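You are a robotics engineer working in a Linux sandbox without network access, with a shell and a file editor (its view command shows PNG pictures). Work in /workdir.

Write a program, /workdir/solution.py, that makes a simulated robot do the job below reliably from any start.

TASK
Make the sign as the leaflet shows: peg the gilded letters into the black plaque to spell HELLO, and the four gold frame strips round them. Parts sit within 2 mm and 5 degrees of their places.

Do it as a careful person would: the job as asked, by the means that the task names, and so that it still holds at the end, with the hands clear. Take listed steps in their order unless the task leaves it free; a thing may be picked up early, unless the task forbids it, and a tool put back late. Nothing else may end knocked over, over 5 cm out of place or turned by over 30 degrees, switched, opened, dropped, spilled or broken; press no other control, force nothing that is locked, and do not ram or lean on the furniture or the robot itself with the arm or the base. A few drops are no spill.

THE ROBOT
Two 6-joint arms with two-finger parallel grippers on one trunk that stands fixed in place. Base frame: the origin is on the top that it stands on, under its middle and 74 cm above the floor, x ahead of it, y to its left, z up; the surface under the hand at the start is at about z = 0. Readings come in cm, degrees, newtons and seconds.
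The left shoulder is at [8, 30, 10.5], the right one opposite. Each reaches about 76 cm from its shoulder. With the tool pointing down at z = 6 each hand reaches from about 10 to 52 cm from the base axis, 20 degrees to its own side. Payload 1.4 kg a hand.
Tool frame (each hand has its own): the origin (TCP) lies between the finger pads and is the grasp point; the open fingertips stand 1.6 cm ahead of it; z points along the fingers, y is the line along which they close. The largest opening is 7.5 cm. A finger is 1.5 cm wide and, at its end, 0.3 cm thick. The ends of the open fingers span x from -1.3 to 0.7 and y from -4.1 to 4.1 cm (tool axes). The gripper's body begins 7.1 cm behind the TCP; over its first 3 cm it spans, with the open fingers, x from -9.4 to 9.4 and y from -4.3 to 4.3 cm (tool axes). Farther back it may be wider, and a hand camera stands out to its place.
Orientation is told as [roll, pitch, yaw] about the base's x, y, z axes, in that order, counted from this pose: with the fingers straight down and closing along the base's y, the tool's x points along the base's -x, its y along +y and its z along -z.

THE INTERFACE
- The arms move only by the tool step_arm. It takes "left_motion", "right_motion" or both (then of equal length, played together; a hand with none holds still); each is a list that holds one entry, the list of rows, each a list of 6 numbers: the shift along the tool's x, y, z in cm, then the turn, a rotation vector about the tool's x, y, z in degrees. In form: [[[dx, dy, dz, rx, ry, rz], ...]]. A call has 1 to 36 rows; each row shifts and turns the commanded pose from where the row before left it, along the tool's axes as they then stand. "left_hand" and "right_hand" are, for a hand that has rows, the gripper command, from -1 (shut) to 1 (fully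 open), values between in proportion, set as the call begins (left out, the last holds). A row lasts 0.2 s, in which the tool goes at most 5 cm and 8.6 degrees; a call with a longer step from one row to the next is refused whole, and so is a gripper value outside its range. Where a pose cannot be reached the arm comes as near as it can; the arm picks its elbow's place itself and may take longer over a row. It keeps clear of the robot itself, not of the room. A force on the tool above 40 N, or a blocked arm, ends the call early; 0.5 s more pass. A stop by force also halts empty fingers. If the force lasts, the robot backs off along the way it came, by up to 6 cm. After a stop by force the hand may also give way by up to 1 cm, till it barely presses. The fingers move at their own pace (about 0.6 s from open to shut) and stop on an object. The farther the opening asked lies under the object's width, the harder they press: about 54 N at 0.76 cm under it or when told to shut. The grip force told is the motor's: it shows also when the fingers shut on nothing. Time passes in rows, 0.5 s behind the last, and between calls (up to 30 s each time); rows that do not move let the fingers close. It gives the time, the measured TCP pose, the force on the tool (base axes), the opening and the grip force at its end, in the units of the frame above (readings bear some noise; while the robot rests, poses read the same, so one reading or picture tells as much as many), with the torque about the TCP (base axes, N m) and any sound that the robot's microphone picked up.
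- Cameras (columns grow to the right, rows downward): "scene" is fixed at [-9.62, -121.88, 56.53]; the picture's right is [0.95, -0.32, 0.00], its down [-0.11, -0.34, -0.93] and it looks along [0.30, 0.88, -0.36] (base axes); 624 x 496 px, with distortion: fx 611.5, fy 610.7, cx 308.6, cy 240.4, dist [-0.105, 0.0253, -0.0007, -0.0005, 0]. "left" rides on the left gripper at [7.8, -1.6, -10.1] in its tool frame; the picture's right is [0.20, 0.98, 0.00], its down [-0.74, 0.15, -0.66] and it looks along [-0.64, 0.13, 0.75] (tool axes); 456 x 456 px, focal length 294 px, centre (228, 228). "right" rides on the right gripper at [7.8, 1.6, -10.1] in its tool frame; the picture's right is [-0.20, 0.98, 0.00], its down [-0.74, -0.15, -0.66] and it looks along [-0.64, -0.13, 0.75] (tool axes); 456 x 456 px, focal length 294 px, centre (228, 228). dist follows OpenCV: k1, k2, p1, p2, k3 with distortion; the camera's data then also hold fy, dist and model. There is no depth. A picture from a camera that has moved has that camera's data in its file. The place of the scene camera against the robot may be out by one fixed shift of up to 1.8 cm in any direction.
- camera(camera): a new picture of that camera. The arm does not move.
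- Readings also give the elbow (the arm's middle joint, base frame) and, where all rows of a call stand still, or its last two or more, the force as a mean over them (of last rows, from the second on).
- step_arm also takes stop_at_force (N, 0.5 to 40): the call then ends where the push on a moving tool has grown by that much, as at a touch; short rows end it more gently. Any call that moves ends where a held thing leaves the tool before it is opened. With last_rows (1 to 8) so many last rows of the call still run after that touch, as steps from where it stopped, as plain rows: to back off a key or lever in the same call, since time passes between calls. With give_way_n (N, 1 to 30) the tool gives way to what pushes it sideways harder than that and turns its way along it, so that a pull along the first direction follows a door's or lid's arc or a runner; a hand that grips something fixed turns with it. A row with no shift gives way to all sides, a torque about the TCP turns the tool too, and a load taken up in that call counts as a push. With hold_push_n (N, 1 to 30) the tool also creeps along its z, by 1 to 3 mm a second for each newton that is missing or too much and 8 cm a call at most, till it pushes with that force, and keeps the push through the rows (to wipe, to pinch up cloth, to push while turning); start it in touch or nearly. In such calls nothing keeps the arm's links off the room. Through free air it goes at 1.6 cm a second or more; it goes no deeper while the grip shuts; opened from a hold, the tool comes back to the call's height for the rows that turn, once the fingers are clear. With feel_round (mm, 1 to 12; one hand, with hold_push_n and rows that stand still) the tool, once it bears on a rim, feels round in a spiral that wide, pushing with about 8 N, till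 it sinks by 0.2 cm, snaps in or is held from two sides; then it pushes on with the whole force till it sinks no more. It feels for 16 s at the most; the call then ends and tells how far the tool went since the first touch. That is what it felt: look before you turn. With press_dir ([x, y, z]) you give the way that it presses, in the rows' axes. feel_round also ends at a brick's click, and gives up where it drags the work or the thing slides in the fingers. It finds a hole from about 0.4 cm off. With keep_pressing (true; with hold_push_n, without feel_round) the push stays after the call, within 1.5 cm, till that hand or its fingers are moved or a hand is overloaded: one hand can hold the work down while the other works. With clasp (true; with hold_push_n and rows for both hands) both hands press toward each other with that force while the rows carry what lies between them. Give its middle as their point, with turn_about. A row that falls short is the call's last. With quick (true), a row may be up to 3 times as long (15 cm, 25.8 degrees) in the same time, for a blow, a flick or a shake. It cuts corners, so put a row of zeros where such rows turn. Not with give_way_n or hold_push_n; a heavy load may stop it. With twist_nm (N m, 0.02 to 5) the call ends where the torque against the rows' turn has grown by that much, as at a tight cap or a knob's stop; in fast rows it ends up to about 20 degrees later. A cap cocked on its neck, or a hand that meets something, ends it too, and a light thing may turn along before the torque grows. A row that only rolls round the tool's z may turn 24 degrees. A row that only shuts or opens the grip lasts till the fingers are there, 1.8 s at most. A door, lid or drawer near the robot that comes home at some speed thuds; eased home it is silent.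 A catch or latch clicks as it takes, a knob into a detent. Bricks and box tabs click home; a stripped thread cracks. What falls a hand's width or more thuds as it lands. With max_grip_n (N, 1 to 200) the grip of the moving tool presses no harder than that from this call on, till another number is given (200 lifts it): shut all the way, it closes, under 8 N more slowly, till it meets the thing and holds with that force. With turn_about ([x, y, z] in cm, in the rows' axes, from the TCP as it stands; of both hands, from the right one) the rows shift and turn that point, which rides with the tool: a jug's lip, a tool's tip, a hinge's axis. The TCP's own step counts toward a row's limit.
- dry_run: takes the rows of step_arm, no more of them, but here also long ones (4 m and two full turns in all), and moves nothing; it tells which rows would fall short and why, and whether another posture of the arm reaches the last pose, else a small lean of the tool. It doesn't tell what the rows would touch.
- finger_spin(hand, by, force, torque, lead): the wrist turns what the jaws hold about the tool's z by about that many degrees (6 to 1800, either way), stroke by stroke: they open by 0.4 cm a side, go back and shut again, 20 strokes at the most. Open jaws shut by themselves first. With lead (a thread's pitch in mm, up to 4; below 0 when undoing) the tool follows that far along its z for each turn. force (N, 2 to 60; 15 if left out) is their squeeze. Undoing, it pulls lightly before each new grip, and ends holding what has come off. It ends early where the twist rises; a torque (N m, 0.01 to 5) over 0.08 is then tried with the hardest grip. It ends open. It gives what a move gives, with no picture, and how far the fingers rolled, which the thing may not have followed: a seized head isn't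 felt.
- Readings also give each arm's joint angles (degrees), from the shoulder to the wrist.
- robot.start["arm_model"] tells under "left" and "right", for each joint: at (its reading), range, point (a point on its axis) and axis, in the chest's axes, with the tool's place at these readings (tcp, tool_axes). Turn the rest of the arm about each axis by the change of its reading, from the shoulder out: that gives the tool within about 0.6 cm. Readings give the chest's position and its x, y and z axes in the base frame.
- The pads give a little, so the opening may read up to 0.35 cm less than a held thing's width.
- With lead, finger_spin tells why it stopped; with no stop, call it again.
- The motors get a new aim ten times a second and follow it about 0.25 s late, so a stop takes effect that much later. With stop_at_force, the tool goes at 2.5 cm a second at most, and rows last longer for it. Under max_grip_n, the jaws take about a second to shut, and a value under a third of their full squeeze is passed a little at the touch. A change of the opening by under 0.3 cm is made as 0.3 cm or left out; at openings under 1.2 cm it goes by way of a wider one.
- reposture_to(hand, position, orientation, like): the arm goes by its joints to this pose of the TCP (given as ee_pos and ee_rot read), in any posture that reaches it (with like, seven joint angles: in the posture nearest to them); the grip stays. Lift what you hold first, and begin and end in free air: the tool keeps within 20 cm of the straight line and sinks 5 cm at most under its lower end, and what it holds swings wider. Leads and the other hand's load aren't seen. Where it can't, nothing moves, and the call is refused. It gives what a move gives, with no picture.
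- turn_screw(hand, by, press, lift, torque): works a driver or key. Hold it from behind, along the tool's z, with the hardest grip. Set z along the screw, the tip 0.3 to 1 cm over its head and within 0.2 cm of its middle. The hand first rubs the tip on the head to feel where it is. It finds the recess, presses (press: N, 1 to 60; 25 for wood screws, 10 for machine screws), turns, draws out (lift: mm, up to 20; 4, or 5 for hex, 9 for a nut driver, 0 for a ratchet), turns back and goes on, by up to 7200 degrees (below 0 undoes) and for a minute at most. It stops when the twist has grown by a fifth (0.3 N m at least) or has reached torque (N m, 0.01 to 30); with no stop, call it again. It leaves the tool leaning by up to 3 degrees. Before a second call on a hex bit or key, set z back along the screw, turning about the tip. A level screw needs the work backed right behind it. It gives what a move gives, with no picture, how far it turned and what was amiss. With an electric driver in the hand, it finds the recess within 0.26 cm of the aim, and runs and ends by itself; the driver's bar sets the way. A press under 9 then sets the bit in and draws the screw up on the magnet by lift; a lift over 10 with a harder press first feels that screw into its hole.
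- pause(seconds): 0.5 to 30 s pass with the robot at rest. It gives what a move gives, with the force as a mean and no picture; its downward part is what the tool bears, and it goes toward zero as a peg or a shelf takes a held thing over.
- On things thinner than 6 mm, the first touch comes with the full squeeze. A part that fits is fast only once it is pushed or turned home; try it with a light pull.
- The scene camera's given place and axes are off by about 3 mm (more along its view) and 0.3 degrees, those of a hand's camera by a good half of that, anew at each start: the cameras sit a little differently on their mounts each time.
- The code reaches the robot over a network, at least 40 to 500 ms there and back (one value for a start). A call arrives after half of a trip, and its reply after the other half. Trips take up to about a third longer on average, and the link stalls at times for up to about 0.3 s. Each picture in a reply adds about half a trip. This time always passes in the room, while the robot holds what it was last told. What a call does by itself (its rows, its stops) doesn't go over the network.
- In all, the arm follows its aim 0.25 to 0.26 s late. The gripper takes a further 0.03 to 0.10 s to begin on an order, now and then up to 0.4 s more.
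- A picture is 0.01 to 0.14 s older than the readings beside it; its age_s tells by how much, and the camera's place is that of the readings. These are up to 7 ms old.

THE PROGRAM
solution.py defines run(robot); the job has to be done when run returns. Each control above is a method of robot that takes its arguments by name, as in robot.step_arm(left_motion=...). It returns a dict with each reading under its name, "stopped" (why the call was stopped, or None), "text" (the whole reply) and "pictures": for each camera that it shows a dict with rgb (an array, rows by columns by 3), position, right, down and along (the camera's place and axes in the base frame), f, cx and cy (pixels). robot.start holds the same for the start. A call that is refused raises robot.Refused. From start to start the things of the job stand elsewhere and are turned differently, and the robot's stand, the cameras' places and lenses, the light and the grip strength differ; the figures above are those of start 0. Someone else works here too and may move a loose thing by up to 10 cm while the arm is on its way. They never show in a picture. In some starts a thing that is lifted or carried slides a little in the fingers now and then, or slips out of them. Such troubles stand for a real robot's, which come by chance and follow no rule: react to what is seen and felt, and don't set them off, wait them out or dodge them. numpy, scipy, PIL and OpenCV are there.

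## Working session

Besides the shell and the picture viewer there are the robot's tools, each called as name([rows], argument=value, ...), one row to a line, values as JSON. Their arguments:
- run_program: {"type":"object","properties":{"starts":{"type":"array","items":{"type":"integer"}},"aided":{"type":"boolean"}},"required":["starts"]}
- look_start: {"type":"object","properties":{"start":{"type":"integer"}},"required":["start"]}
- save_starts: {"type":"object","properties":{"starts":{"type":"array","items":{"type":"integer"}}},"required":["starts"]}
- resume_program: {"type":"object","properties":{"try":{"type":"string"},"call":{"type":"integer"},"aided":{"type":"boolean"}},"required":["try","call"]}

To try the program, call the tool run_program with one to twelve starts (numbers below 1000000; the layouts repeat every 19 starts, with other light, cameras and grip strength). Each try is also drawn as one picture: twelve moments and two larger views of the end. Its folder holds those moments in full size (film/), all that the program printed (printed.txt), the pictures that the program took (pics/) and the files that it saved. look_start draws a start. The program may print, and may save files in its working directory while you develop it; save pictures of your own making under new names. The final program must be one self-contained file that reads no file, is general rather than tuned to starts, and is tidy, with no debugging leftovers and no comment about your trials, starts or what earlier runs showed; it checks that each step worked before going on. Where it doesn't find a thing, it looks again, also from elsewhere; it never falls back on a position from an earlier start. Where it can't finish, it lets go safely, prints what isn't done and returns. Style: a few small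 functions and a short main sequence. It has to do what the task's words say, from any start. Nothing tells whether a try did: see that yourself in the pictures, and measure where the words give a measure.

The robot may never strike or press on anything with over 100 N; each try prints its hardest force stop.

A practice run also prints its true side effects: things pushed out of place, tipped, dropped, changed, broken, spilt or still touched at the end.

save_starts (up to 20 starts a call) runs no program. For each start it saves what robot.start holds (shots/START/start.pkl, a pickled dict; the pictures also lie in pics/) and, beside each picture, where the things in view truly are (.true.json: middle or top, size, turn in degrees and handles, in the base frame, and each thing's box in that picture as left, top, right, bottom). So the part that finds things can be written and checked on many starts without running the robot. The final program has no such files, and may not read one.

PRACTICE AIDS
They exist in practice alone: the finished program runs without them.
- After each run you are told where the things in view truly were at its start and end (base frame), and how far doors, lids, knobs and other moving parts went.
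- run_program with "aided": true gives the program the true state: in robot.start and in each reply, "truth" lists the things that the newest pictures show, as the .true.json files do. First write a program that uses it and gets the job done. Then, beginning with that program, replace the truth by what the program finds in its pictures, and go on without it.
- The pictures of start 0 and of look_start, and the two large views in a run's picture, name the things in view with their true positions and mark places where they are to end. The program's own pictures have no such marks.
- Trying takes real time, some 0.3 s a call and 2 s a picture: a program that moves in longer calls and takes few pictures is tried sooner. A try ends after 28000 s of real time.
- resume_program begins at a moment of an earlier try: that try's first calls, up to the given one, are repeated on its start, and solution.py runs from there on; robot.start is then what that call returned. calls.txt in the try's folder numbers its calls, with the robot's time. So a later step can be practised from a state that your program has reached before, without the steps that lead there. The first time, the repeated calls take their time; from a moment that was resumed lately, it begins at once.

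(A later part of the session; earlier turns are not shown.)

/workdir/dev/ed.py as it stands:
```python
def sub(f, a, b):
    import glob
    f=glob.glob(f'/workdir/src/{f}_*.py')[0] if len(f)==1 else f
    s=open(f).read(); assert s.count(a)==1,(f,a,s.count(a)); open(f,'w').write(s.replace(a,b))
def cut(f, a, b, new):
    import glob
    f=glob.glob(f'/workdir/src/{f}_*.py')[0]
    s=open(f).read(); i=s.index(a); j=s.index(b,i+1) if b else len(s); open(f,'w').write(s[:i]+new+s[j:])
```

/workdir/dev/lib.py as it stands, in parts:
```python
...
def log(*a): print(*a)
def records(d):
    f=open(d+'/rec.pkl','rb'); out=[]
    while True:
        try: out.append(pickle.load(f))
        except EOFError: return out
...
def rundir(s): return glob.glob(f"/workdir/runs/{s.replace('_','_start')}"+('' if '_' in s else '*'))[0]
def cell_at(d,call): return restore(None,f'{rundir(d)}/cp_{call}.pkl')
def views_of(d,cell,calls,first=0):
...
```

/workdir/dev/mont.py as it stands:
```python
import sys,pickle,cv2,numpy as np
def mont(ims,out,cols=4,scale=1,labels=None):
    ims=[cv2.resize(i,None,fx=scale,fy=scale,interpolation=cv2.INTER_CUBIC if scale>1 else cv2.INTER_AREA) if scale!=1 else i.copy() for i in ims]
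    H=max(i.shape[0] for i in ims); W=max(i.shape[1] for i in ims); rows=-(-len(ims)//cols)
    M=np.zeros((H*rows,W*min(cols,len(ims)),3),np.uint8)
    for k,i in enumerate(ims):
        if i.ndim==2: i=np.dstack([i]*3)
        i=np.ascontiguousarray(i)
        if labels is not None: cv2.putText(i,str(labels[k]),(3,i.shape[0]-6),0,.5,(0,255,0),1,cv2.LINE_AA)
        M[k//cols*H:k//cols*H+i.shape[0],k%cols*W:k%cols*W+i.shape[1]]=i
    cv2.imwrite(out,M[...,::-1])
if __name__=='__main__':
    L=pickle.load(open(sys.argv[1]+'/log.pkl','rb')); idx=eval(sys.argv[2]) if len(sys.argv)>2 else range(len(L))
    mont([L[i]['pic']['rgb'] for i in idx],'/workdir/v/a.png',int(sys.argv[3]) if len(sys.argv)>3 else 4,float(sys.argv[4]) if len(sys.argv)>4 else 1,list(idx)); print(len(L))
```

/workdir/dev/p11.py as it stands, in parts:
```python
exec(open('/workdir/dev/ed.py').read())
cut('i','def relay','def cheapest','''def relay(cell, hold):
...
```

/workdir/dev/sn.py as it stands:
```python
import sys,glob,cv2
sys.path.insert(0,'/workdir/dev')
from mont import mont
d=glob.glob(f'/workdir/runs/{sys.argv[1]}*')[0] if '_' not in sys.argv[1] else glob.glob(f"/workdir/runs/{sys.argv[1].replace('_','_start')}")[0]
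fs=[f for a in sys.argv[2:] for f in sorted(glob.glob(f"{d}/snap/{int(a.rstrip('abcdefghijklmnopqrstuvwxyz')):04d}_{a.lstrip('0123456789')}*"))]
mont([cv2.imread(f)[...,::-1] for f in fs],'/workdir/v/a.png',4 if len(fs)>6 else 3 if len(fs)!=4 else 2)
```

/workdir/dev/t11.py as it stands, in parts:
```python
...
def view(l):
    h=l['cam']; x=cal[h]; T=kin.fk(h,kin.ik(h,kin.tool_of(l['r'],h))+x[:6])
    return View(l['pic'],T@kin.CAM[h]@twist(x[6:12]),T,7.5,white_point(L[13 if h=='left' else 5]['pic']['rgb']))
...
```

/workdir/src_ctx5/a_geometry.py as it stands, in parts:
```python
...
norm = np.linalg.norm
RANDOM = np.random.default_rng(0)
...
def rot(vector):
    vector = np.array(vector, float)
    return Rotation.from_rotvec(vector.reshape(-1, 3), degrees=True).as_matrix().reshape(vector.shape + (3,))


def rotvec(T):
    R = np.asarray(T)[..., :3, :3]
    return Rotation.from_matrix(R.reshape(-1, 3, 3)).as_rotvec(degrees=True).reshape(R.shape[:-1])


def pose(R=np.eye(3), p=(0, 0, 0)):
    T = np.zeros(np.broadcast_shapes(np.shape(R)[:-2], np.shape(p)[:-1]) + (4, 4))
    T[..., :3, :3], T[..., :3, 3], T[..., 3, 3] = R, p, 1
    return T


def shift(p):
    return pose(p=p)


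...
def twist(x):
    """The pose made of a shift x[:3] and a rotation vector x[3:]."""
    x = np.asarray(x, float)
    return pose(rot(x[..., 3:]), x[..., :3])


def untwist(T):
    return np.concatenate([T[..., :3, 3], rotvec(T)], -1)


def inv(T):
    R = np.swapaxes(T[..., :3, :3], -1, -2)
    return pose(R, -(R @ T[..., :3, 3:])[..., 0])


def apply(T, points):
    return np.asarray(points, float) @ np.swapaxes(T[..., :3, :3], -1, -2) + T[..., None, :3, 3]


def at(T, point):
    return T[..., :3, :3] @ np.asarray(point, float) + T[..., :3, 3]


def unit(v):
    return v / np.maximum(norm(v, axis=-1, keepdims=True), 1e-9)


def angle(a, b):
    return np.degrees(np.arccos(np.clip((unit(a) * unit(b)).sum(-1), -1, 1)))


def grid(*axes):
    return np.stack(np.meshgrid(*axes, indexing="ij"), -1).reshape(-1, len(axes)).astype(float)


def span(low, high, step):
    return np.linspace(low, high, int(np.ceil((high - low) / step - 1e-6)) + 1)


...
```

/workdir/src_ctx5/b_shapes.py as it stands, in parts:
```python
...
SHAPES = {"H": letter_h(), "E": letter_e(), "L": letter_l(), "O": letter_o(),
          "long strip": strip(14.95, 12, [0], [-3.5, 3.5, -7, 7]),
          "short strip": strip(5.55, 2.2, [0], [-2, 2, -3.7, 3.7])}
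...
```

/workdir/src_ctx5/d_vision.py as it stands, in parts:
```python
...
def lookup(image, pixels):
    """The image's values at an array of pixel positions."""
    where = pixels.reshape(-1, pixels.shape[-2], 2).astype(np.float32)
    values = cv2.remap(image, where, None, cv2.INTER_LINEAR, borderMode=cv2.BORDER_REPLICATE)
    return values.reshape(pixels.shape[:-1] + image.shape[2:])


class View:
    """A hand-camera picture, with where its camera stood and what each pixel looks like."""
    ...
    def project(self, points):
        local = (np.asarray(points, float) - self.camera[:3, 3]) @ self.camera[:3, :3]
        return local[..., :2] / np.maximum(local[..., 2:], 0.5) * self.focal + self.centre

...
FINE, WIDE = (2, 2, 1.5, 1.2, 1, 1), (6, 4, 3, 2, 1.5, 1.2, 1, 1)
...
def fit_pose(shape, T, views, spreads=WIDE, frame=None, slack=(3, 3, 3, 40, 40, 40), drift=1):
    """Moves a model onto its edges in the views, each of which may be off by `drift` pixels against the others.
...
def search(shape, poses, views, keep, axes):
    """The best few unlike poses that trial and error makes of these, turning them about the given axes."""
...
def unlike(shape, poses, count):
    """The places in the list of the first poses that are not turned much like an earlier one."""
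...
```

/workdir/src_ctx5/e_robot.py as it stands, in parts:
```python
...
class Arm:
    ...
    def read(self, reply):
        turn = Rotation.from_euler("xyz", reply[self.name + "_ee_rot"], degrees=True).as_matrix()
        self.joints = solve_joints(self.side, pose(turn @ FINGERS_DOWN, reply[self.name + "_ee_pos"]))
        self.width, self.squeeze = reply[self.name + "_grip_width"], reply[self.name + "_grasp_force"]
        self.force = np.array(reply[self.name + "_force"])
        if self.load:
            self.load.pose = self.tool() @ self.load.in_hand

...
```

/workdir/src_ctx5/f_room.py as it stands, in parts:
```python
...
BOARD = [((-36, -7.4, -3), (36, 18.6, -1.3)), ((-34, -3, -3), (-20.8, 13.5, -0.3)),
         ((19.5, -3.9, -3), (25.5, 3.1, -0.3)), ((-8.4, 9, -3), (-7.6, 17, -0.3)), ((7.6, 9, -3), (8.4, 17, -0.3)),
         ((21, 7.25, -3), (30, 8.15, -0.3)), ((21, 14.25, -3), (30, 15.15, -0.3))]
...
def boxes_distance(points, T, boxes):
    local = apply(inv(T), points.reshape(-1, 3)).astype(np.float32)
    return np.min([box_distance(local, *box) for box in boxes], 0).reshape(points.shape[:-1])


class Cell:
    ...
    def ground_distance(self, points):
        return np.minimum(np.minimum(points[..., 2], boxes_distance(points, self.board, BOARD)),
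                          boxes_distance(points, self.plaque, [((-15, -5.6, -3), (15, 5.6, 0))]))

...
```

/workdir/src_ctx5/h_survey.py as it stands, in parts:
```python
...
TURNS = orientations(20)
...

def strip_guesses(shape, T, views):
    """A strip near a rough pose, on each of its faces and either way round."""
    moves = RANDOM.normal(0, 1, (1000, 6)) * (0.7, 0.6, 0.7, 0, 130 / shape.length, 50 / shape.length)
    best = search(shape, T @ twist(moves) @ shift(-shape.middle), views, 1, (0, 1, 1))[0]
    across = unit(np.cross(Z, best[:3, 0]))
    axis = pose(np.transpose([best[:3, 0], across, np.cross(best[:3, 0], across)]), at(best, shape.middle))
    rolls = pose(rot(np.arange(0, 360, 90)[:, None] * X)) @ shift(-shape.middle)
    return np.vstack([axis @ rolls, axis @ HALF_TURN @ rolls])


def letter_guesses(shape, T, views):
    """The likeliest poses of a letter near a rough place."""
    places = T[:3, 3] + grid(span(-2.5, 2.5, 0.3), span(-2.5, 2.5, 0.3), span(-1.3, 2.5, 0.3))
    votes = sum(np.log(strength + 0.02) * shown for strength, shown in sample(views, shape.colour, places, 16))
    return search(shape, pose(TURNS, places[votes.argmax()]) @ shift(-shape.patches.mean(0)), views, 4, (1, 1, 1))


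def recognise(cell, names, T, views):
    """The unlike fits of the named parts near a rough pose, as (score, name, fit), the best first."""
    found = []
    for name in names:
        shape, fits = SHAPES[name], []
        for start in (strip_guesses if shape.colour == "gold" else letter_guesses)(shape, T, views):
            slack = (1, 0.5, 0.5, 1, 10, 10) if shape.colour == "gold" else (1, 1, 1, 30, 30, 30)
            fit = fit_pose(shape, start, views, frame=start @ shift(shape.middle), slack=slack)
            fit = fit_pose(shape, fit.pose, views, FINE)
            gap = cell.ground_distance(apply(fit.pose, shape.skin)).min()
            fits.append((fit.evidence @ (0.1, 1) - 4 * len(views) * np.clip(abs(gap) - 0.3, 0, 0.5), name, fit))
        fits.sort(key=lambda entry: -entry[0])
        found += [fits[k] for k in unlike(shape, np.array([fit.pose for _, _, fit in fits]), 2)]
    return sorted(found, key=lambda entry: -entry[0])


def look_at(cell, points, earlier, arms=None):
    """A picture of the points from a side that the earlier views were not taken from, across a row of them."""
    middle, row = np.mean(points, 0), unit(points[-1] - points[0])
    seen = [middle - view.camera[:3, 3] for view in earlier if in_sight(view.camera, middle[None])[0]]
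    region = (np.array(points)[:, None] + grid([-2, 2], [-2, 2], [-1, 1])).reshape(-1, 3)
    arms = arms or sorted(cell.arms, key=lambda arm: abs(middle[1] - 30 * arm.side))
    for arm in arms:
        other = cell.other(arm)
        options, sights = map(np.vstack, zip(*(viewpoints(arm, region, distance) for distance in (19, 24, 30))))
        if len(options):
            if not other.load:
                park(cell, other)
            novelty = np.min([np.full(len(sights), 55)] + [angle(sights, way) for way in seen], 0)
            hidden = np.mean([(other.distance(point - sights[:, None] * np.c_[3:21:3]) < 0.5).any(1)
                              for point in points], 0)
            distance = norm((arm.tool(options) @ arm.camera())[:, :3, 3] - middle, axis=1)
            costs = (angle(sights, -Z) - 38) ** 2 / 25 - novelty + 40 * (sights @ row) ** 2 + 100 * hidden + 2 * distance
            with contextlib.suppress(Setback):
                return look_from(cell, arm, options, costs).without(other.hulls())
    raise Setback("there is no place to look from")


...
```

View /workdir/v/a.png

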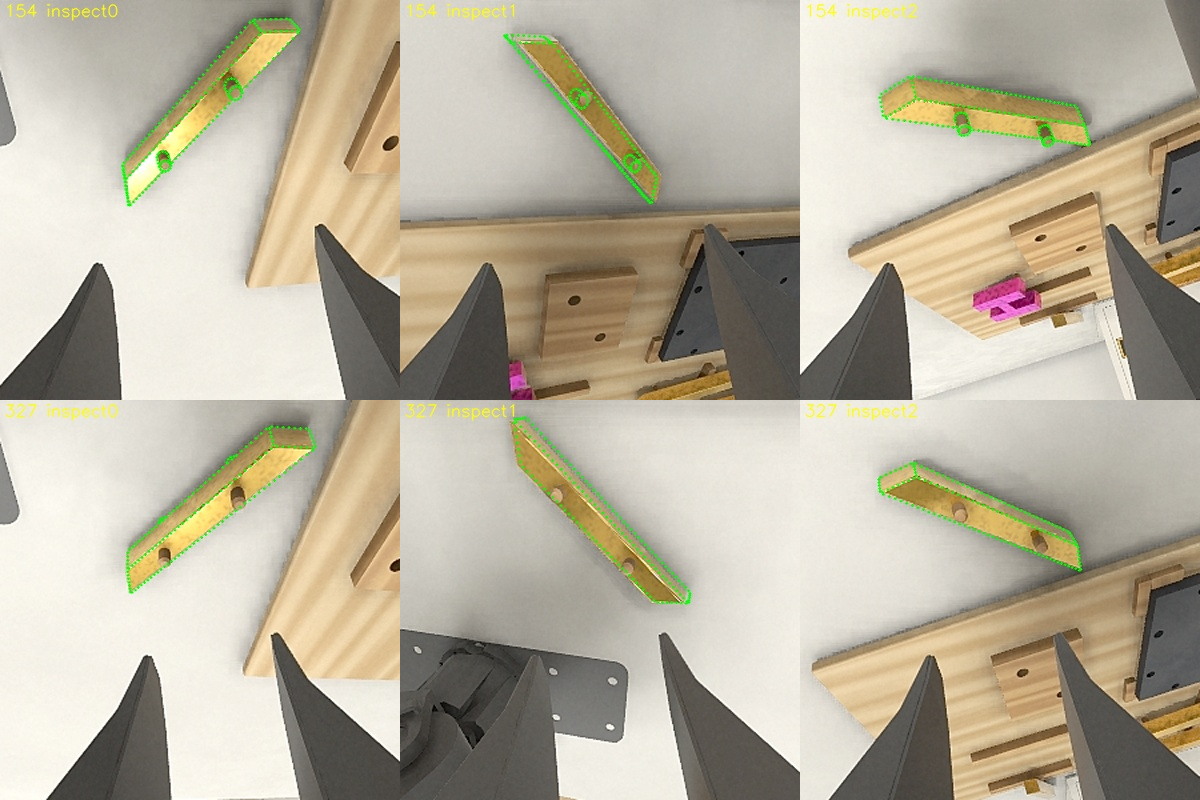

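```bash
cd /workdir && python dev/sn.py 021_25 231 233 279 && cat > dev/t56.py <<'EOF'
exec(open('/workdir/dev/lib.py').read())
c=cell_at('021_25',154)
R=records(rundir('021_25'))
cams=[k for k,(n,kw,r) in enumerate(R) if n=='camera']
ks=[k for k in cams if 321<k<=327]; print(ks)
V=views_of('021_25',c,ks); views=[V[k] for k in ks]
sh=SHAPES['short strip']
for trial in range(6):
    T=pose(rot((49+trial-3)*Z),(16.7,-38,2))
    G=strip_guesses(sh,T,views)
    print('axis',untwist(G[0]@shift(sh.middle)))
    out=[]
    for start in G:
        fit=fit_pose(sh,start,views,frame=start@shift(sh.middle),slack=(1,.5,.5,1,10,10)); fit=fit_pose(sh,fit.pose,views,FINE)
        gap=c.ground_distance(apply(fit.pose,sh.skin)).min()
        out.append((round(fit.evidence@(.1,1)),round(float(gap),1),round(float(angle(fit.pose[:3,2],Z))),round(float(fit.clarity),2)))
    print(out)
EOF
python dev/t56.py
```

```text
[323, 325, 327]
axis [ 16.58 -37.96   0.84  -0.46   1.02  48.94]
[(21, -0.8, 1, 0.47), (11, -0.0, 77, 0.35), (34, -0.1, 180, 0.65), (7, -0.0, 88, 0.28), (30, -0.8, 0, 0.63), (9, -0.1, 100, 0.31), (14, 0.0, 179, 0.41), (6, -0.0, 92, 0.27)]
axis [ 16.64 -37.89   0.82   0.21  -0.45  49.59]
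[(20, -0.8, 1, 0.47), (11, 0.0, 77, 0.35), (34, -0.1, 180, 0.65), (7, -0.0, 87, 0.28), (30, -0.8, 0, 0.64), (8, -0.1, 90, 0.28), (24, -0.0, 179, 0.5), (6, -0.1, 92, 0.27)]
axis [ 16.64 -37.9    0.84  -0.12   0.25  49.53]
[(21, -0.8, 1, 0.47), (11, -0.0, 77, 0.34), (34, -0.1, 179, 0.64), (8, -0.0, 87, 0.28), (29, -0.8, 1, 0.63), (8, -0.1, 91, 0.29), (22, 0.0, 179, 0.48), (6, -0.0, 92, 0.27)]
axis [ 16.88 -37.54   0.84   0.14  -0.32  49.11]
[(20, -0.8, 1, 0.47), (11, 0.1, 76, 0.36), (34, -0.1, 179, 0.65), (8, 0.0, 88, 0.28), (30, -0.8, 0, 0.64), (11, 0.0, 103, 0.35), (14, -0.1, 180, 0.43), (5, -0.1, 92, 0.26)]
axis [ 16.91 -37.57   0.81  -0.05   0.1   48.82]
[(21, -0.8, 0, 0.47), (11, 0.1, 76, 0.36), (34, -0.1, 179, 0.64), (7, -0.0, 88, 0.28), (30, -0.8, 0, 0.63), (7, -0.0, 92, 0.27), (14, -0.1, 180, 0.43), (5, -0.1, 92, 0.26)]
axis [ 16.91 -37.54   0.8   -0.14   0.31  48.71]
[(21, -0.8, 1, 0.47), (11, 0.1, 76, 0.36), (34, -0.1, 179, 0.65), (8, 0.0, 88, 0.28), (30, -0.8, 0, 0.63), (9, -0.1, 101, 0.32), (14, -0.1, 180, 0.43), (5, -0.1, 92, 0.26)]
```

View /workdir/v/a.png

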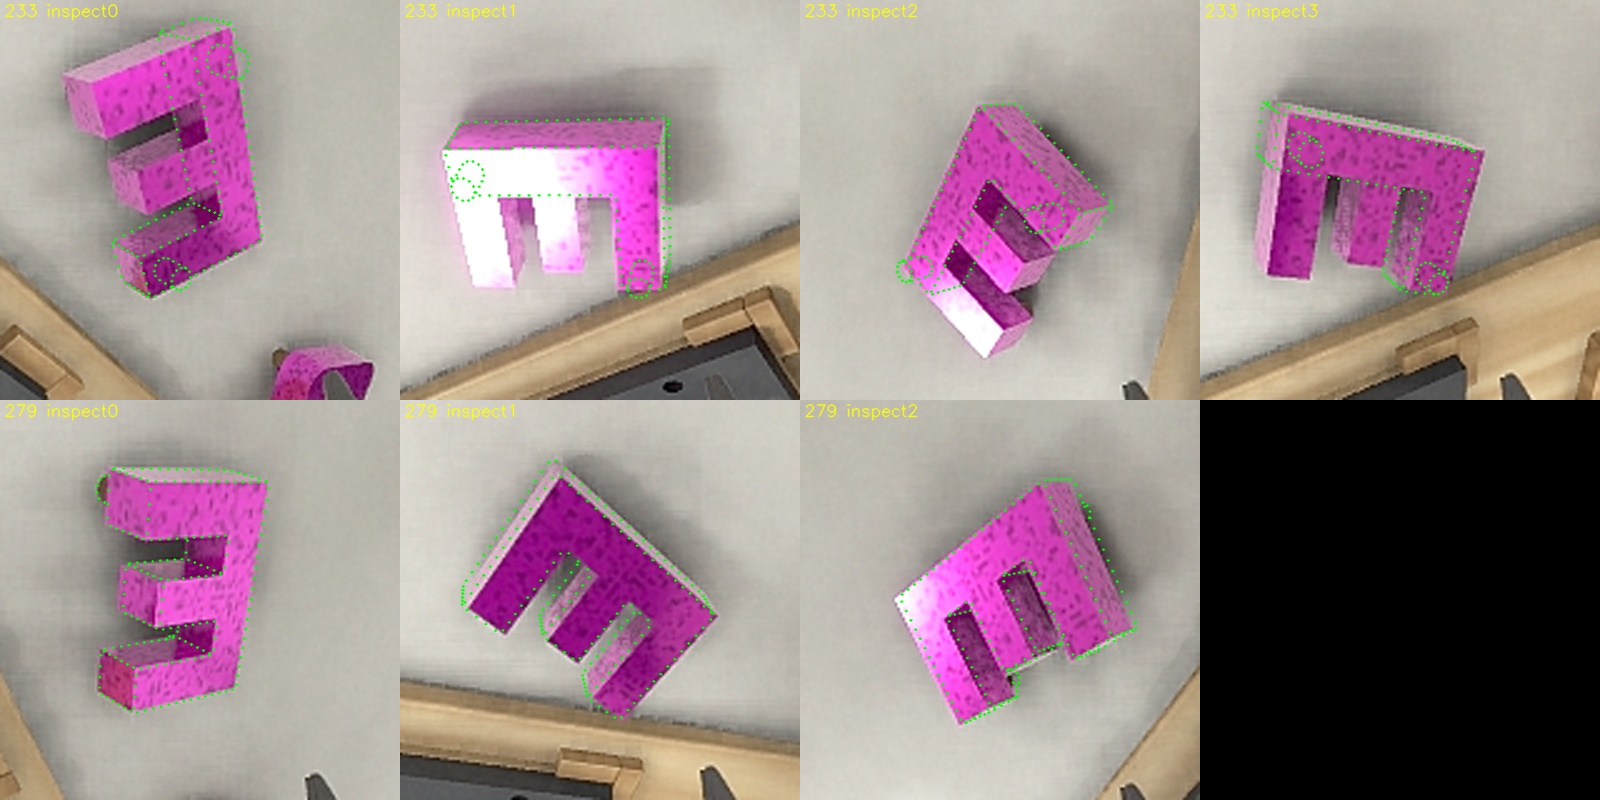

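```bash
cd /workdir && grep -v "  sign \|in hand\|line up\|seated" runs/021_start11/log.txt | cut -c1-170 | head -60; echo; grep -B6 -A1 "SETBACK" runs/021_start37/log.txt | cut -c1-170
```

```text
[57 143] == checkpoint calibrated
[92 223] inspect O [ 32.92  37.59   1.49 -23.24  15.6   -9.55] 56 [('O', 44), ('E', 42)] 0.64 0.98
[99 239] inspect H [ 39.83 -34.7    1.87   0.2    0.24 -16.84] 64 [('H', 45), ('O', 43)] 0.68 0.98
[106 256] inspect L [ 44.75  24.83   1.43 -15.73  -0.89 -89.46] 38 [('L', 11), ('E', 1)] 0.58 0.95
[112 273] inspect L [  13.34   20.35    0.16   -3.01   -0.73 -171.28] 31 [('H', 22), ('O', 16)] 0.53 0.91
[118 285] inspect L [  45.32   33.73    1.9  -113.3   -24.89 -113.49] 35 [('L', 8), ('O', 7)] 0.54 0.93
[128 313] inspect long strip [ 44.16  -5.26   1.24  -2.7   -1.94 -94.2 ] 86 [('lo', 82)] 0.75 0.79
[138 340] inspect long strip [35.76 -0.8   2.15 -1.13 -1.24 88.91] 105 [('lo', 99)] 0.72 0.86
[145 358] inspect short strip [ 18.62 -23.39   1.58  78.36 -46.44 -48.52] 43 [('sh', 35)] 0.55 0.75
[151 373] inspect short strip [  28.04  -32.29    1.72   -2.23  126.78 -126.28] 48 [('sh', 42)] 0.56 0.85
[151 373] == checkpoint H
[151 373] chosen H right 5.1 [   0.      0.      1.78  127.28 -127.28    0.  ] 3.6 part [ 39.83 -34.7    1.87   0.2    0.24 -16.84]
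[156 384] sight [ 0.15 -0.11  0.06 -0.09 -0.4  -0.09] 0.68 0.93
[158 386] sight [-0.1  -0.11 -0.07 -0.08 -0.06 -0.2 ] 0.65 0.93
[161 391] gripped 3.6 3.49 60.3 [-0.    0.05  0.1   0.03  0.08  0.07] [4.2 1.4 3.3]
[164 394] == checkpoint peg
[176 416]   stopped: stopped in row 5 (right hand): the force on the tool changed by as much as was asked; the commanded pose now lies on the row's line, as far along as 
[176 416]   at [0.09 0.09 0.86 0.08 0.08 0.85] [-2.7 -6.8 -0.9]
[177 434]   felt: ['the right tool went since the first touch: [0.08, -0.01, 0.13]']
[177 434]   at [ 0.24  0.3  -0.04  0.19  0.28  0.12] [-4.8 -4.2  4.8]
[178 435]   stopped: stopped in row 4 (right hand): the force on the tool changed by as much as was asked; the commanded pose now lies on the row's line, as far along as 
[178 435]   pushed [0.18 0.22 0.03 0.14 0.19 0.18] [-3.  -5.9 -0.5]
[185 445] == checkpoint E
[185 445] SETBACK no E is in sight and in reach
[231 550] inspect O [ 32.96  37.59   1.5   22.8   34.1  165.53] 56 [('E', 42), ('E', 41)] 0.68 0.96
[237 566] inspect L [  13.42   20.4     0.11   -2.73   -0.14 -171.1 ] 28 [('O', 11), ('E', 6)] 0.59 0.83
[243 583] inspect L [ 44.74  24.87   1.51 -15.9   -0.94 -89.6 ] 39 [('E', 8), ('O', 8)] 0.65 0.95
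[249 598] inspect L [  45.33   33.68    1.92 -113.5   -24.83 -113.37] 34 [('L', 7), ('H', 6)] 0.54 0.9
[259 629] inspect long strip [ 44.08  -5.17   1.24  -1.84  -2.4  -93.99] 83 [('lo', 77)] 0.75 0.76
[269 659] inspect long strip [35.75 -0.83  2.1  -1.17 -1.21 88.89] 103 [('lo', 97)] 0.7 0.84
[276 678] inspect short strip [ 18.64 -23.46   1.63  78.19 -46.53 -48.56] 48 [('sh', 38)] 0.59 0.82
[282 693] inspect short strip [  28.05  -32.23    1.71   -2.13  126.5  -126.36] 47 [('sh', 39)] 0.51 0.85
[282 693] == checkpoint E
[282 693] SETBACK no E is in sight and in reach
[324 786] inspect E [ 32.83  37.66   1.53  25.18  34.   165.76] 37 [('H', 30), ('L', 28)] 0.37 0.9
[326 790] inspect O [ 32.88  37.63   1.57  23.03  34.26 165.5 ] 76 [('O', 60), ('H', 52)] 0.68 0.97
[332 808] inspect L [  13.37   20.43    0.08   -0.91    0.59 -170.78] 28 [('O', 11), ('L', 10)] 0.59 0.88
[338 823] inspect L [ 44.75  24.84   1.44 -15.7   -0.87 -89.57] 38 [('L', 16), ('E', 2)] 0.65 0.95
[344 838] inspect L [  45.35   33.63    1.88 -113.55  -24.93 -113.75] 35 [('L', 7), ('E', 6)] 0.55 0.93
[354 869] inspect long strip [ 44.09  -5.25   1.32  -1.76  -2.38 -93.86] 79 [('lo', 76)] 0.76 0.75
[364 898] inspect long strip [35.72 -0.8   2.09 -1.22 -1.26 88.86] 100 [('lo', 95)] 0.69 0.86
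[371 917] inspect short strip [  28.    -32.24    1.74   -2.47  126.58 -126.93] 47 [('sh', 39)] 0.51 0.84
[371 917] == checkpoint E
[371 917] SETBACK no E is in sight and in reach
[415 1017] inspect H [  13.65   20.53    1.63   13.92 -166.62   -2.51] 21 [('O', 17), ('O', 13)] 0.25 0.76
[417 1021] inspect L [  13.37   20.44    0.14   -0.28    0.68 -170.77] 39 [('H', 30), ('O', 28)] 0.51 0.86
[423 1037] inspect O [ 32.89  37.71   1.46  23.04  34.37 166.05] 56 [('O', 44), ('E', 43)] 0.65 0.97
[429 1051] inspect L [ 44.79  24.86   1.47 -15.76  -0.79 -89.52] 39 [('L', 14), ('H', 9)] 0.6 0.96
[435 1064] inspect L [  45.36   33.65    1.94 -113.53  -24.81 -113.73] 35 [('H', 22), ('O', 15)] 0.56 0.93
[445 1096] inspect long strip [ 44.14  -5.17   1.37  -1.5   -2.61 -93.91] 80 [('lo', 75)] 0.73 0.77
[455 1124] inspect long strip [35.76 -0.84  2.11 -1.5  -1.59 88.91] 88 [('lo', 83)] 0.67 0.81
[462 1145] inspect short strip [ 18.73 -23.56   1.62  77.92 -46.91 -48.34] 42 [('sh', 34)] 0.54 0.77
[468 1160] inspect short strip [  28.07  -32.35    1.68   -2.05  126.89 -126.2 ] 51 [('sh', 42)] 0.57 0.86
[468 1160] == checkpoint E
[468 1160] SETBACK no E is in sight and in reach
[469 1163] cpu 74

[292 643] seated L [-0.05  0.04  0.59 -0.1   0.03  0.21] 0.29 0.93
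[292 643] == checkpoint L
[292 643] chosen L left 29.6 [-1.79  0.   -0.24  0.   30.    0.  ] 5 part [  11.7    25.62    1.59    3.29 -179.74   -0.34]
[297 653] sight [ 0.11 -0.1   0.    0.42  0.64  0.08] 0.71 0.98
[299 655] sight [ 0.01 -0.07  0.02  0.04  0.17 -0.06] 0.69 0.99
[300 658]   stopped: stopped in row 5 (left hand): the force on the tool changed by as much as was asked; the commanded pose now lies on the row's line, as far along as t
[303 662] SETBACK the fingers met something
[316 686] inspect L [ 13.65  25.73  -0.57 -58.59 -79.71  58.41] 5 [('L', -2), ('O', -3)] 0.32 0.71
[318 689] inspect L [ 11.75  25.66   1.58  -3.15 179.39   0.33] 41 [('L', 10), ('O', 0)] 0.58 0.8
[318 689] == checkpoint L
[318 689] chosen L left 31.9 [-1.93  0.   -0.47  0.   30.    0.  ] 5 part [ 11.75  25.66   1.58  -3.15 179.39   0.33]
[323 699] sight [ 0.09 -0.16  0.02  0.23  1.1   0.12] 0.71 0.98
[325 701] sight [-0.02 -0.05  0.01 -0.05  0.26 -0.12] 0.71 0.98
[326 703]   stopped: stopped in row 5 (left hand): the force on the tool changed by as much as was asked; the commanded pose now lies on the row's line, as far along as t
[329 707] SETBACK the fingers met something
[380 816] inspect O [ 38.12  25.22   2.02 -25.6   15.9  -25.71] 38 [('L', 30), ('H', 24)] 0.35 0.95
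--
[423 922] inspect short strip [ 26.16 -44.55   1.94   1.11   0.24 -10.81] 37 [('sh', 31)] 0.54 0.78
[423 922] == checkpoint L
[423 922] chosen L left 35.1 [-1.93  0.   -0.47  0.   30.    0.  ] 5 part [ 11.76  25.65   1.54  -2.87 179.55   0.08]
[429 933] sight [ 0.04 -0.15  0.04  0.17  1.26  0.3 ] 0.73 0.98
[431 935] sight [ 0.02 -0.04  0.05  0.21  0.06 -0.15] 0.7 0.98
[432 937]   stopped: stopped in row 5 (left hand): the force on the tool changed by as much as was asked; the commanded pose now lies on the row's line, as far along as t
[435 941] SETBACK the fingers met something
[448 968] inspect L [ 11.73  25.64   1.63  -3.26 179.33   0.12] 31 [('L', 4), ('E', 3)] 0.59 0.81
```

View /workdir/runs/021_start11/film.png

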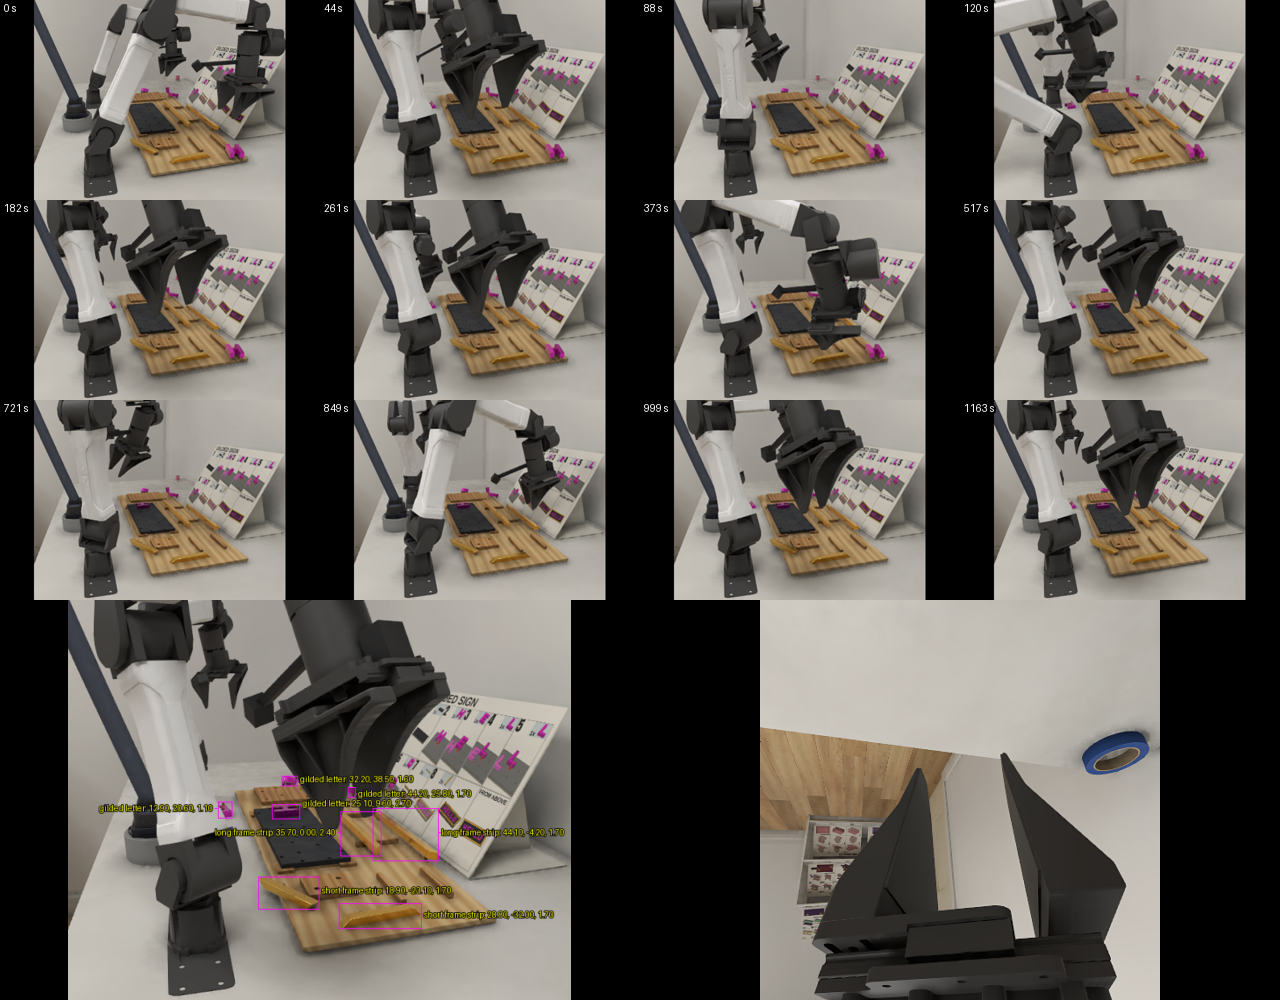

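```bash
cd /workdir && python dev/sn.py 021_11 112 237
```

```text
(no output)
```

View /workdir/v/a.png

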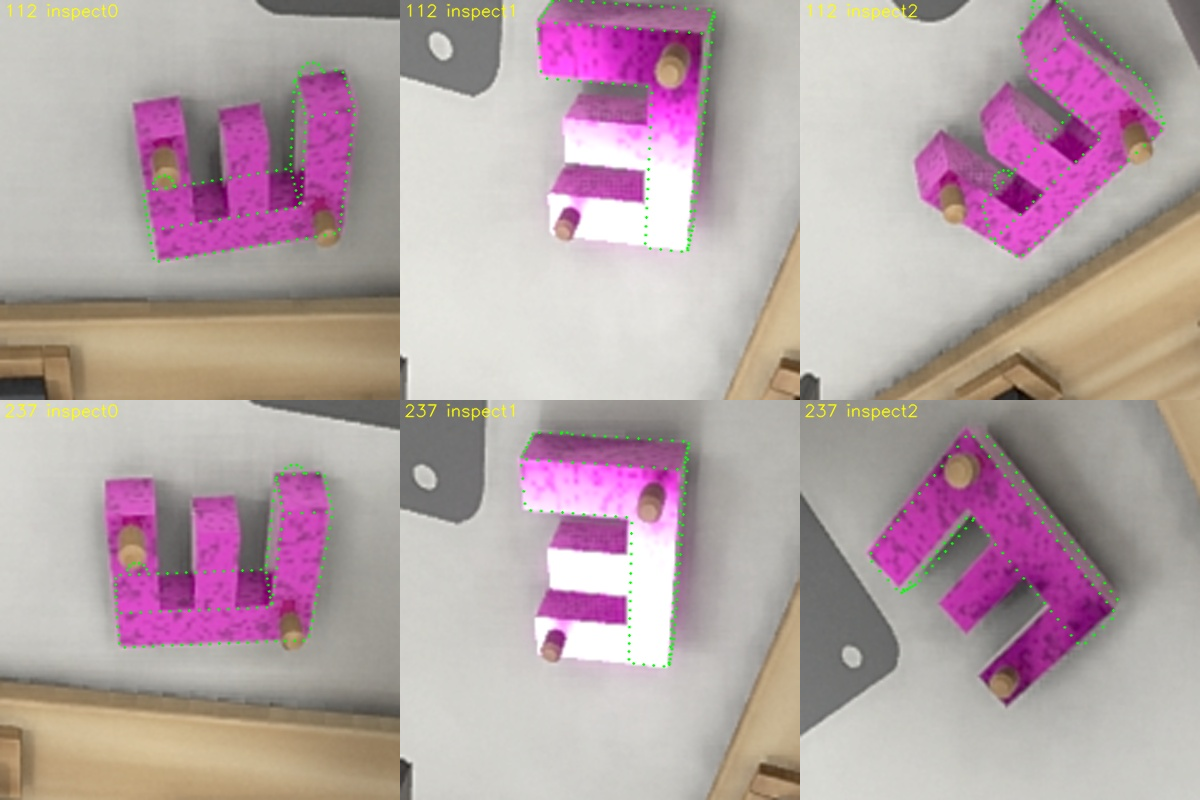

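```bash
cd /workdir && cat > dev/mkinsp.py <<'EOF'
exec(open('/workdir/dev/lib.py').read())
import re,os
for d in sorted(glob.glob('/workdir/runs/021_start*')):
    tag=os.path.basename(d).replace('_start','_'); L=open(d+'/log.txt').read()
    cps=sorted(int(re.search(r'cp_(\d+)',f)[1]) for f in glob.glob(d+'/cp_*.pkl'))
    c=cell_at(tag,cps[0]); R=records(d); k=0; cams=[]
    for n,kw,r in R[1:]:
        if 'refused' in r: continue
        k+=1
        if n=='camera': cams.append(k)
    items=[]
    for m in re.finditer(r'\[(\d+) \d+\] inspect (\w+(?: strip)?) \[([^\]]*)\] (-?\d+)',L):
        call=int(m[1]); n=len(glob.glob(f'{d}/snap/{call:04d}_inspect*'))
        if n: items.append((call,m[2],np.array(m[3].split(),float),int(m[4]),[q for q in cams if q<=call][-n:]))
    V=views_of(tag,c,[q for it in items for q in it[4]])
    out=[(tag,it[0],it[1],it[2],it[3],[({'rgb':V[q].rgb,'f':V[q].focal,'cx':V[q].centre[0]+.5,'cy':V[q].centre[1]+.5},V[q].camera,V[q].tool,V[q].arm) for q in it[4]]) for it in items]
    pickle.dump((cps[0],out),open(f'/workdir/v/insp_{tag}.pkl','wb')); print(tag,len(out))
EOF
python dev/mkinsp.py | tr '\n' ';'
cat > dev/p13.py <<'EOF'
exec(open('/workdir/dev/ed.py').read())
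cut('h','def strip_guesses','def look_at','''def strip_guesses(shape, T, views):
    """A strip near a rough pose, on each of its faces and either way round."""
    moves = RANDOM.normal(0, 1, (1000, 6)) * (0.7, 0.6, 0.7, 0, 130 / shape.length, 50 / shape.length)
    best = search(shape, T @ twist(moves) @ shift(-shape.middle), views, 1, (0, 1, 1))[0]
    across = unit(np.cross(Z, best[:3, 0]))
    axis = pose(np.transpose([best[:3, 0], across, np.cross(best[:3, 0], across)]), at(best, shape.middle))
    return flips(shape, axis @ shift(-shape.middle))


def letter_guesses(shape, T, views):
    """The likeliest poses of a letter near a rough place."""
    places = T[:3, 3] + grid(span(-2.5, 2.5, 0.3), span(-2.5, 2.5, 0.3), span(-1.3, 2.5, 0.3))
    maps = [cv2.GaussianBlur(view.votes(shape.colour) + 0.42, (0, 0), 16) for view in views]
    votes = sum(np.log(lookup(image, view.project(places))) for view, image in zip(views, maps))
    return search(shape, pose(TURNS, places[votes.argmax()]) @ shift(-shape.patches.mean(0)), views, 4, (1, 1, 1))


def flips(shape, T):
    """The poses in which the part fills much the same box as in this one."""
    rolls = rot(np.c_[0:360:90 if shape.colour == "gold" else 180] * X)
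    turns = pose(np.vstack([rolls, rot(180 * Z) @ rolls])[:len(rolls) * (3 - len(shape.twins))])
    return T @ shift(shape.middle) @ turns @ shift(-shape.middle)


def trial(cell, name, T, views):
    """Fits the named part from that pose, and scores the fit by the pictures and by how it rests on the ground."""
    shape = SHAPES[name]
    slack = (1, 0.5, 0.5, 1, 10, 10) if shape.colour == "gold" else (1, 1, 1, 30, 30, 30)
    fit = fit_pose(shape, fit_pose(shape, T, views, frame=T @ shift(shape.middle), slack=slack).pose, views, FINE)
    skin = apply(fit.pose, shape.skin)
    gaps = abs(cell.ground_distance(skin).min()), -min(skin[:, 2].min(), boxes_distance(skin, cell.board, BOARD[:1]).min())
    return fit.evidence @ (0.1, 1) - len(views) * np.clip(np.subtract(gaps, 0.3), 0, 0.5) @ (4, 8), name, fit


def recognise(cell, names, T, views):
    """The unlike fits of the named parts near a rough pose, as (score, name, fit), the best first."""
    guesses = strip_guesses if "strip" in names[0] else letter_guesses
    found = [trial(cell, name, start, views) for name in names for start in guesses(SHAPES[name], T, views)]
    found.sort(key=lambda entry: -entry[0])
    for rank in (0, 1):
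        box = found[rank][2].pose
        found += [trial(cell, name, start, views) for name in names for start in flips(SHAPES[name], box)]
    found.sort(key=lambda entry: -entry[0])
    kinds = [[entry for entry in found if entry[1] == name] for name in names]
    return sorted((kind[k] for name, kind in zip(names, kinds)
                   for k in unlike(SHAPES[name], np.array([fit.pose for _, _, fit in kind]), 2)), key=lambda entry: -entry[0])


''')
EOF
python dev/p13.py
cat > dev/t57.py <<'EOF'
exec(open('/workdir/dev/lib.py').read())
import os
rng=np.random.default_rng(int(os.environ.get('SEED',0)))
for tag in sys.argv[1:]:
    cp,items=pickle.load(open(f'/workdir/v/insp_{tag}.pkl','rb')); c=cell_at(tag,cp); t0=time.time(); leads_=[]
    for _,call,name,x,score,vs in items:
        views=[View(p,cam,tool,7.5,c.arms[a=='right'].white) for p,cam,tool,a in vs]
        T0=twist(x); sh=SHAPES[name]; mid=at(T0,sh.patches.mean(0))
        yaw=np.degrees(np.arctan2(T0[1,0],T0[0,0]))+rng.normal(0,2 if 'short' in name else .7) if 'strip' in name else 0
        T=pose(rot(yaw*Z),np.r_[mid[:2]+rng.normal(0,.5,2),2])
        (s,n,f),*o=recognise(c,[name] if 'strip' in name else 'HELO',T,views)
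        same=n==name and min(norm(rotvec(inv(f.pose@tw)@T0)) for tw in sh.twins)<15
        lead=(s-o[0][0])/len(views); leads_.append(round(float(lead),1))
        if not same or s<score-4 or lead<(.7 if 'strip' in name else 2): print(tag,call,name,score,'->',n,round(s),same,untwist(f.pose).round(1),[(a[:2],round(b)) for b,a,_ in o[:2]],round(f.clarity,2),round(f.showing,2),len(views),flush=True)
    print(tag,len(items),'min lead',min(leads_),round((time.time()-t0)/len(items),1),'s each',flush=True)
EOF
(OMP_NUM_THREADS=1 timeout 560 python dev/t57.py 021_11 021_25 021_8 021_10 021_14 021_17 > v/o1.txt 2>&1 & OMP_NUM_THREADS=1 timeout 560 python dev/t57.py 021_37 021_35 021_32 021_26 021_20 021_31 > v/o2.txt 2>&1; wait); cat v/o1.txt v/o2.txt
```

```text
021_10 11;021_11 32;021_14 10;021_17 10;021_20 10;021_25 19;021_26 10;021_31 10;021_32 9;021_35 12;021_37 18;021_8 11;021_11 112 L 31 -> E 56 False [  13.4   20.4    1.4   14.5 -179.2   -0.3] [('H', 39), ('E', 39)] 0.59 0.92 3
021_11 237 L 28 -> E 51 False [  13.5   20.4    1.5   14.3 -178.4   -1. ] [('O', 34), ('E', 34)] 0.65 0.82 3
021_11 332 L 28 -> E 52 False [  13.4   20.4    1.4   14.4 -178.9   -1.4] [('H', 36), ('E', 36)] 0.64 0.88 3
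021_11 417 L 39 -> E 73 False [ 13.4  20.4   1.5 -14.4 178.8   1.4] [('H', 53), ('E', 51)] 0.59 0.88 4
021_11 32 min lead 0.9 3.0 s each
021_25 233 L 37 -> E 80 False [ 17.4  -2.2   0.9   6.  -15.5 -26.1] [('E', 65), ('H', 57)] 0.68 0.92 4
021_25 327 short strip 24 -> short strip 29 False [  16.8  -37.8    1.4 -163.2  -75.2   -0.1] [('sh', 15)] 0.57 0.6 3
021_25 19 min lead 1.1 2.9 s each
021_8 11 min lead 0.7 2.8 s each
021_10 11 min lead 1.1 2.7 s each
021_14 10 min lead 1.0 2.5 s each
021_17 10 min lead 1.3 2.5 s each
021_37 18 min lead 1.0 3.2 s each
021_35 432 long strip 87 -> long strip 82 True [  20.2  -43.8    0.8    0.3    0.1 -160.3] [('lo', 79)] 0.6 0.7 4
021_35 12 min lead 0.8 2.8 s each
021_32 9 min lead 1.4 3.2 s each
021_26 134 E 44 -> E 51 False [  50.1   31.7    2.  -116.6  -19.2 -117.1] [('E', 44), ('H', 41)] 0.63 0.92 3
021_26 10 min lead 1.2 2.8 s each
021_20 10 min lead 1.4 2.5 s each
021_31 118 O 101 -> O 101 True [29.  24.3  2.1 -0.1  0.2 90.3] [('O', 91), ('E', 74)] 0.61 0.97 6
021_31 10 min lead 1.2 2.9 s each
```

```bash
cd /workdir && cat > dev/p14.py <<'EOF'
exec(open('/workdir/dev/ed.py').read())
sub('h','''    skin = apply(fit.pose, shape.skin)
    gaps = abs(cell.ground_distance(skin).min()), -min(skin[:, 2].min(), boxes_distance(skin, cell.board, BOARD[:1]).min())
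    return fit.evidence @ (0.1, 1) - len(views) * np.clip(np.subtract(gaps, 0.3), 0, 0.5) @ (4, 8), name, fit
''','''    skin = apply(fit.pose, shape.skin)
    adrift = min(abs(cell.ground_distance(points).min()) for points in (skin, skin[shape.skin[:, 2] > -0.01]))
    sunk = -min(skin[:, 2].min(), boxes_distance(skin, cell.board, BOARD[:1]).min())
    return fit.evidence @ (0.1, 1) - len(views) * np.clip((adrift - 0.3, sunk - 0.3), 0, 0.5) @ (4, 10), name, fit
''')
EOF
python dev/p14.py; python - <<'EOF'
exec(open('/workdir/dev/lib.py').read())
R=[r for r in records(rundir('021_37')) if 'refused' not in r[2]]
for k in list(range(296,302))+list(range(430,433))+list(range(452,462)):
    n,kw,r=R[k]
    if n!='camera': print(k,np.array(r['left_ee_pos']),np.array(r['left_force']),r['left_grip_width'],np.array(r['left_joint angles']).round(),(r['stopped'] or '')[:30])
EOF
grep -A8 "^\[448 " runs/021_start37/log.txt | cut -c1-170; echo; grep -B9 -A2 "SETBACK" runs/021_start10/log.txt | cut -c1-170
```

```text
296 [16.61 25.54  5.21] [ 0.  -0.6  1.4] 6.37 [ 10.   6.   0. 128.  75.  84.  11.] 
298 [15.54 25.47  3.38] [-0.9  1.4  1.8] 6.37 [ 10.   7.   0. 133.  70.  84.  12.] 
300 [14.55 25.3   2.24] [-2.7  1.8  0.8] 6.37 [ 11.   7.   0. 136.  67.  83.  12.] stopped in row 5 (left hand): 
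301 [14.56 25.3   2.24] [-2.6  1.   0.6] 6.37 [ 11.   7.   0. 136.  67.  83.  12.] 
430 [15.6  25.43  3.63] [1.4 1.4 1.5] 6.37 [ 10.   6.   0. 132.  70.  83.  11.] 
432 [14.62 25.51  2.26] [0.1 3.4 3.6] 6.35 [ 11.   7.   0. 136.  67.  83.  12.] stopped in row 5 (left hand): 
452 [16.71 25.74  5.66] [-3.4  0.2 -0.5] 6.37 [  9.   5.   0. 128.  76.  84.  11.] 
454 [15.61 25.43  3.58] [-0.3  0.4  1.6] 6.37 [ 10.   6.   0. 132.  70.  83.  12.] 
456 [14.49 25.22  2.09] [ 3.1  5.1 16.8] 6.32 [ 11.   6.   0. 136.  66.  83.  12.] 
457 [14.31 25.31  2.09] [ 4.9  8.  22.9] 6.3 [ 11.   7.   0. 136.  66.  83.  12.] 
458 [14.49 25.28  2.14] [ 3.3  4.1 15.7] 6.34 [ 11.   7.   0. 136.  66.  82.  12.] stopped in row 2 (left hand): 
459 [14.26 25.34  2.06] [ 6.6  7.4 24.5] 6.3 [ 11.   7.   0. 137.  66.  83.  12.] 
460 [14.26 25.33  1.92] [ 4.7  7.3 25. ] 6.3 [ 11.   7.   0. 137.  66.  83.  12.] 
461 [14.5  25.26  2.12] [ 2.1  4.  16.4] 6.34 [ 11.   6.   0. 136.  66.  83.  12.] stopped in row 2 (left hand): 
[448 968] inspect L [ 11.73  25.64   1.63  -3.26 179.33   0.12] 31 [('L', 4), ('E', 3)] 0.59 0.81
[448 968] == checkpoint L
[448 968] chosen L left 34.4 [-1.93  0.   -0.47  0.   30.    0.  ] 5 part [ 11.73  25.64   1.63  -3.26 179.33   0.12]
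[453 977] sight [ 0.09 -0.16 -0.02  0.16  1.35  0.07] 0.72 0.97
[455 979] sight [ 0.01 -0.01  0.01 -0.01  0.16  0.06] 0.7 0.98
[458 984]   stopped: stopped in row 2 (left hand): the arm was blocked (hand on something outside); the commanded pose is now the measured one
[461 988]   stopped: stopped in row 2 (left hand): the arm was blocked (hand on something outside); the commanded pose is now the measured one
[463 991] gripped 5 4.88 54.6 [ 0.29 -0.49 -0.09  1.88  1.    1.23] [ 3.3  0.3 22.6]
[466 994]   in hand [-0.    0.04  0.17 -0.19 -0.78  1.14] 0.72 0.93
[466 994] handover right [  -1.25    0.15    2.   -119.27  119.27   15.7 ] 1.1 [ 32.1    8.32  13.    66.91  67.88 -67.97] 1.134979810861409
[466 994] == checkpoint hand

[219 414]   at [-0.09 -0.13  0.84 -0.09 -0.13  0.83] [-2.2  2.7 -0.6]
[220 432]   felt: ['the left tool went since the first touch: [-0.04, 0.01, 0.05]']
[220 432]   at [ 0.04 -0.27  0.95 -0.04 -0.31  0.78] [ 2.  -0.4  8.2]
[221 448]   felt: ['the left tool went since the first touch: [-0.05, -0.09, -0.02]']
[221 448]   at [ 0.05 -0.33  0.94  0.02 -0.34  0.78] [ 2.3 -1.1  9.1]
[223 450]   sign [-0.08  0.    0.05 -0.15 -0.14 -0.03] 0.7 [115.  83.]
[223 450]   in hand [ 0.   -0.   -0.02 -0.12  0.13 -0.06] 0.28 0.99
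[228 461]   stopped: stopped in row 8 (left hand): the force on the tool changed by as much as was asked; the commanded pose now lies on the row's line, as far along as t
[228 461]   laid [18.85  0.04  0.85  0.4   1.15  0.58] [ 0.  -0.6  0.8]
[231 465] SETBACK it is not clear how the E sits in the fingers
[249 493] inspect E [ 18.44  -0.21   0.97   9.08 -14.05   0.34] 63 [('E', 51), ('O', 46)] 0.7 0.96
[249 493] == checkpoint E
--
[307 636] gripped 5 4.91 50.5 [ 0.03  0.02  0.18  0.02 -0.16  0.18] [ 1.4 -2.4  3.6]
[310 639]   in hand [ 0.01  0.05 -0.23  0.02  0.07 -0.3 ] 0.67 0.98
[310 639] == checkpoint peg
[313 646]   sign [-0.06  0.03  0.01 -0.02  0.25 -0.29] 0.64 [145.  60.]
[313 646]   in hand [-0.02  0.01  0.02  0.01 -0.45  0.18] 0.4 0.99
[315 649]   sign [-0.08 -0.    0.04  0.04  0.29 -0.37] 0.6 [111.  57.]
[315 649]   in hand [-0.02  0.    0.04 -0.01  0.08  0.  ] 0.23 0.99
[320 659]   stopped: stopped in row 8 (left hand): the force on the tool changed by as much as was asked; the commanded pose now lies on the row's line, as far along as t
[320 659]   laid [19.29  0.15  0.93  0.16 -0.19 -0.09] [ 0.1  1.3 -0.5]
[323 663] SETBACK it is not clear how the L sits in the fingers
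[340 695] inspect L [ 19.34   0.15   0.88   8.98 -13.84   2.88] 38 [('O', 1), ('H', 0)] 0.73 0.86
[340 695] == checkpoint L
```

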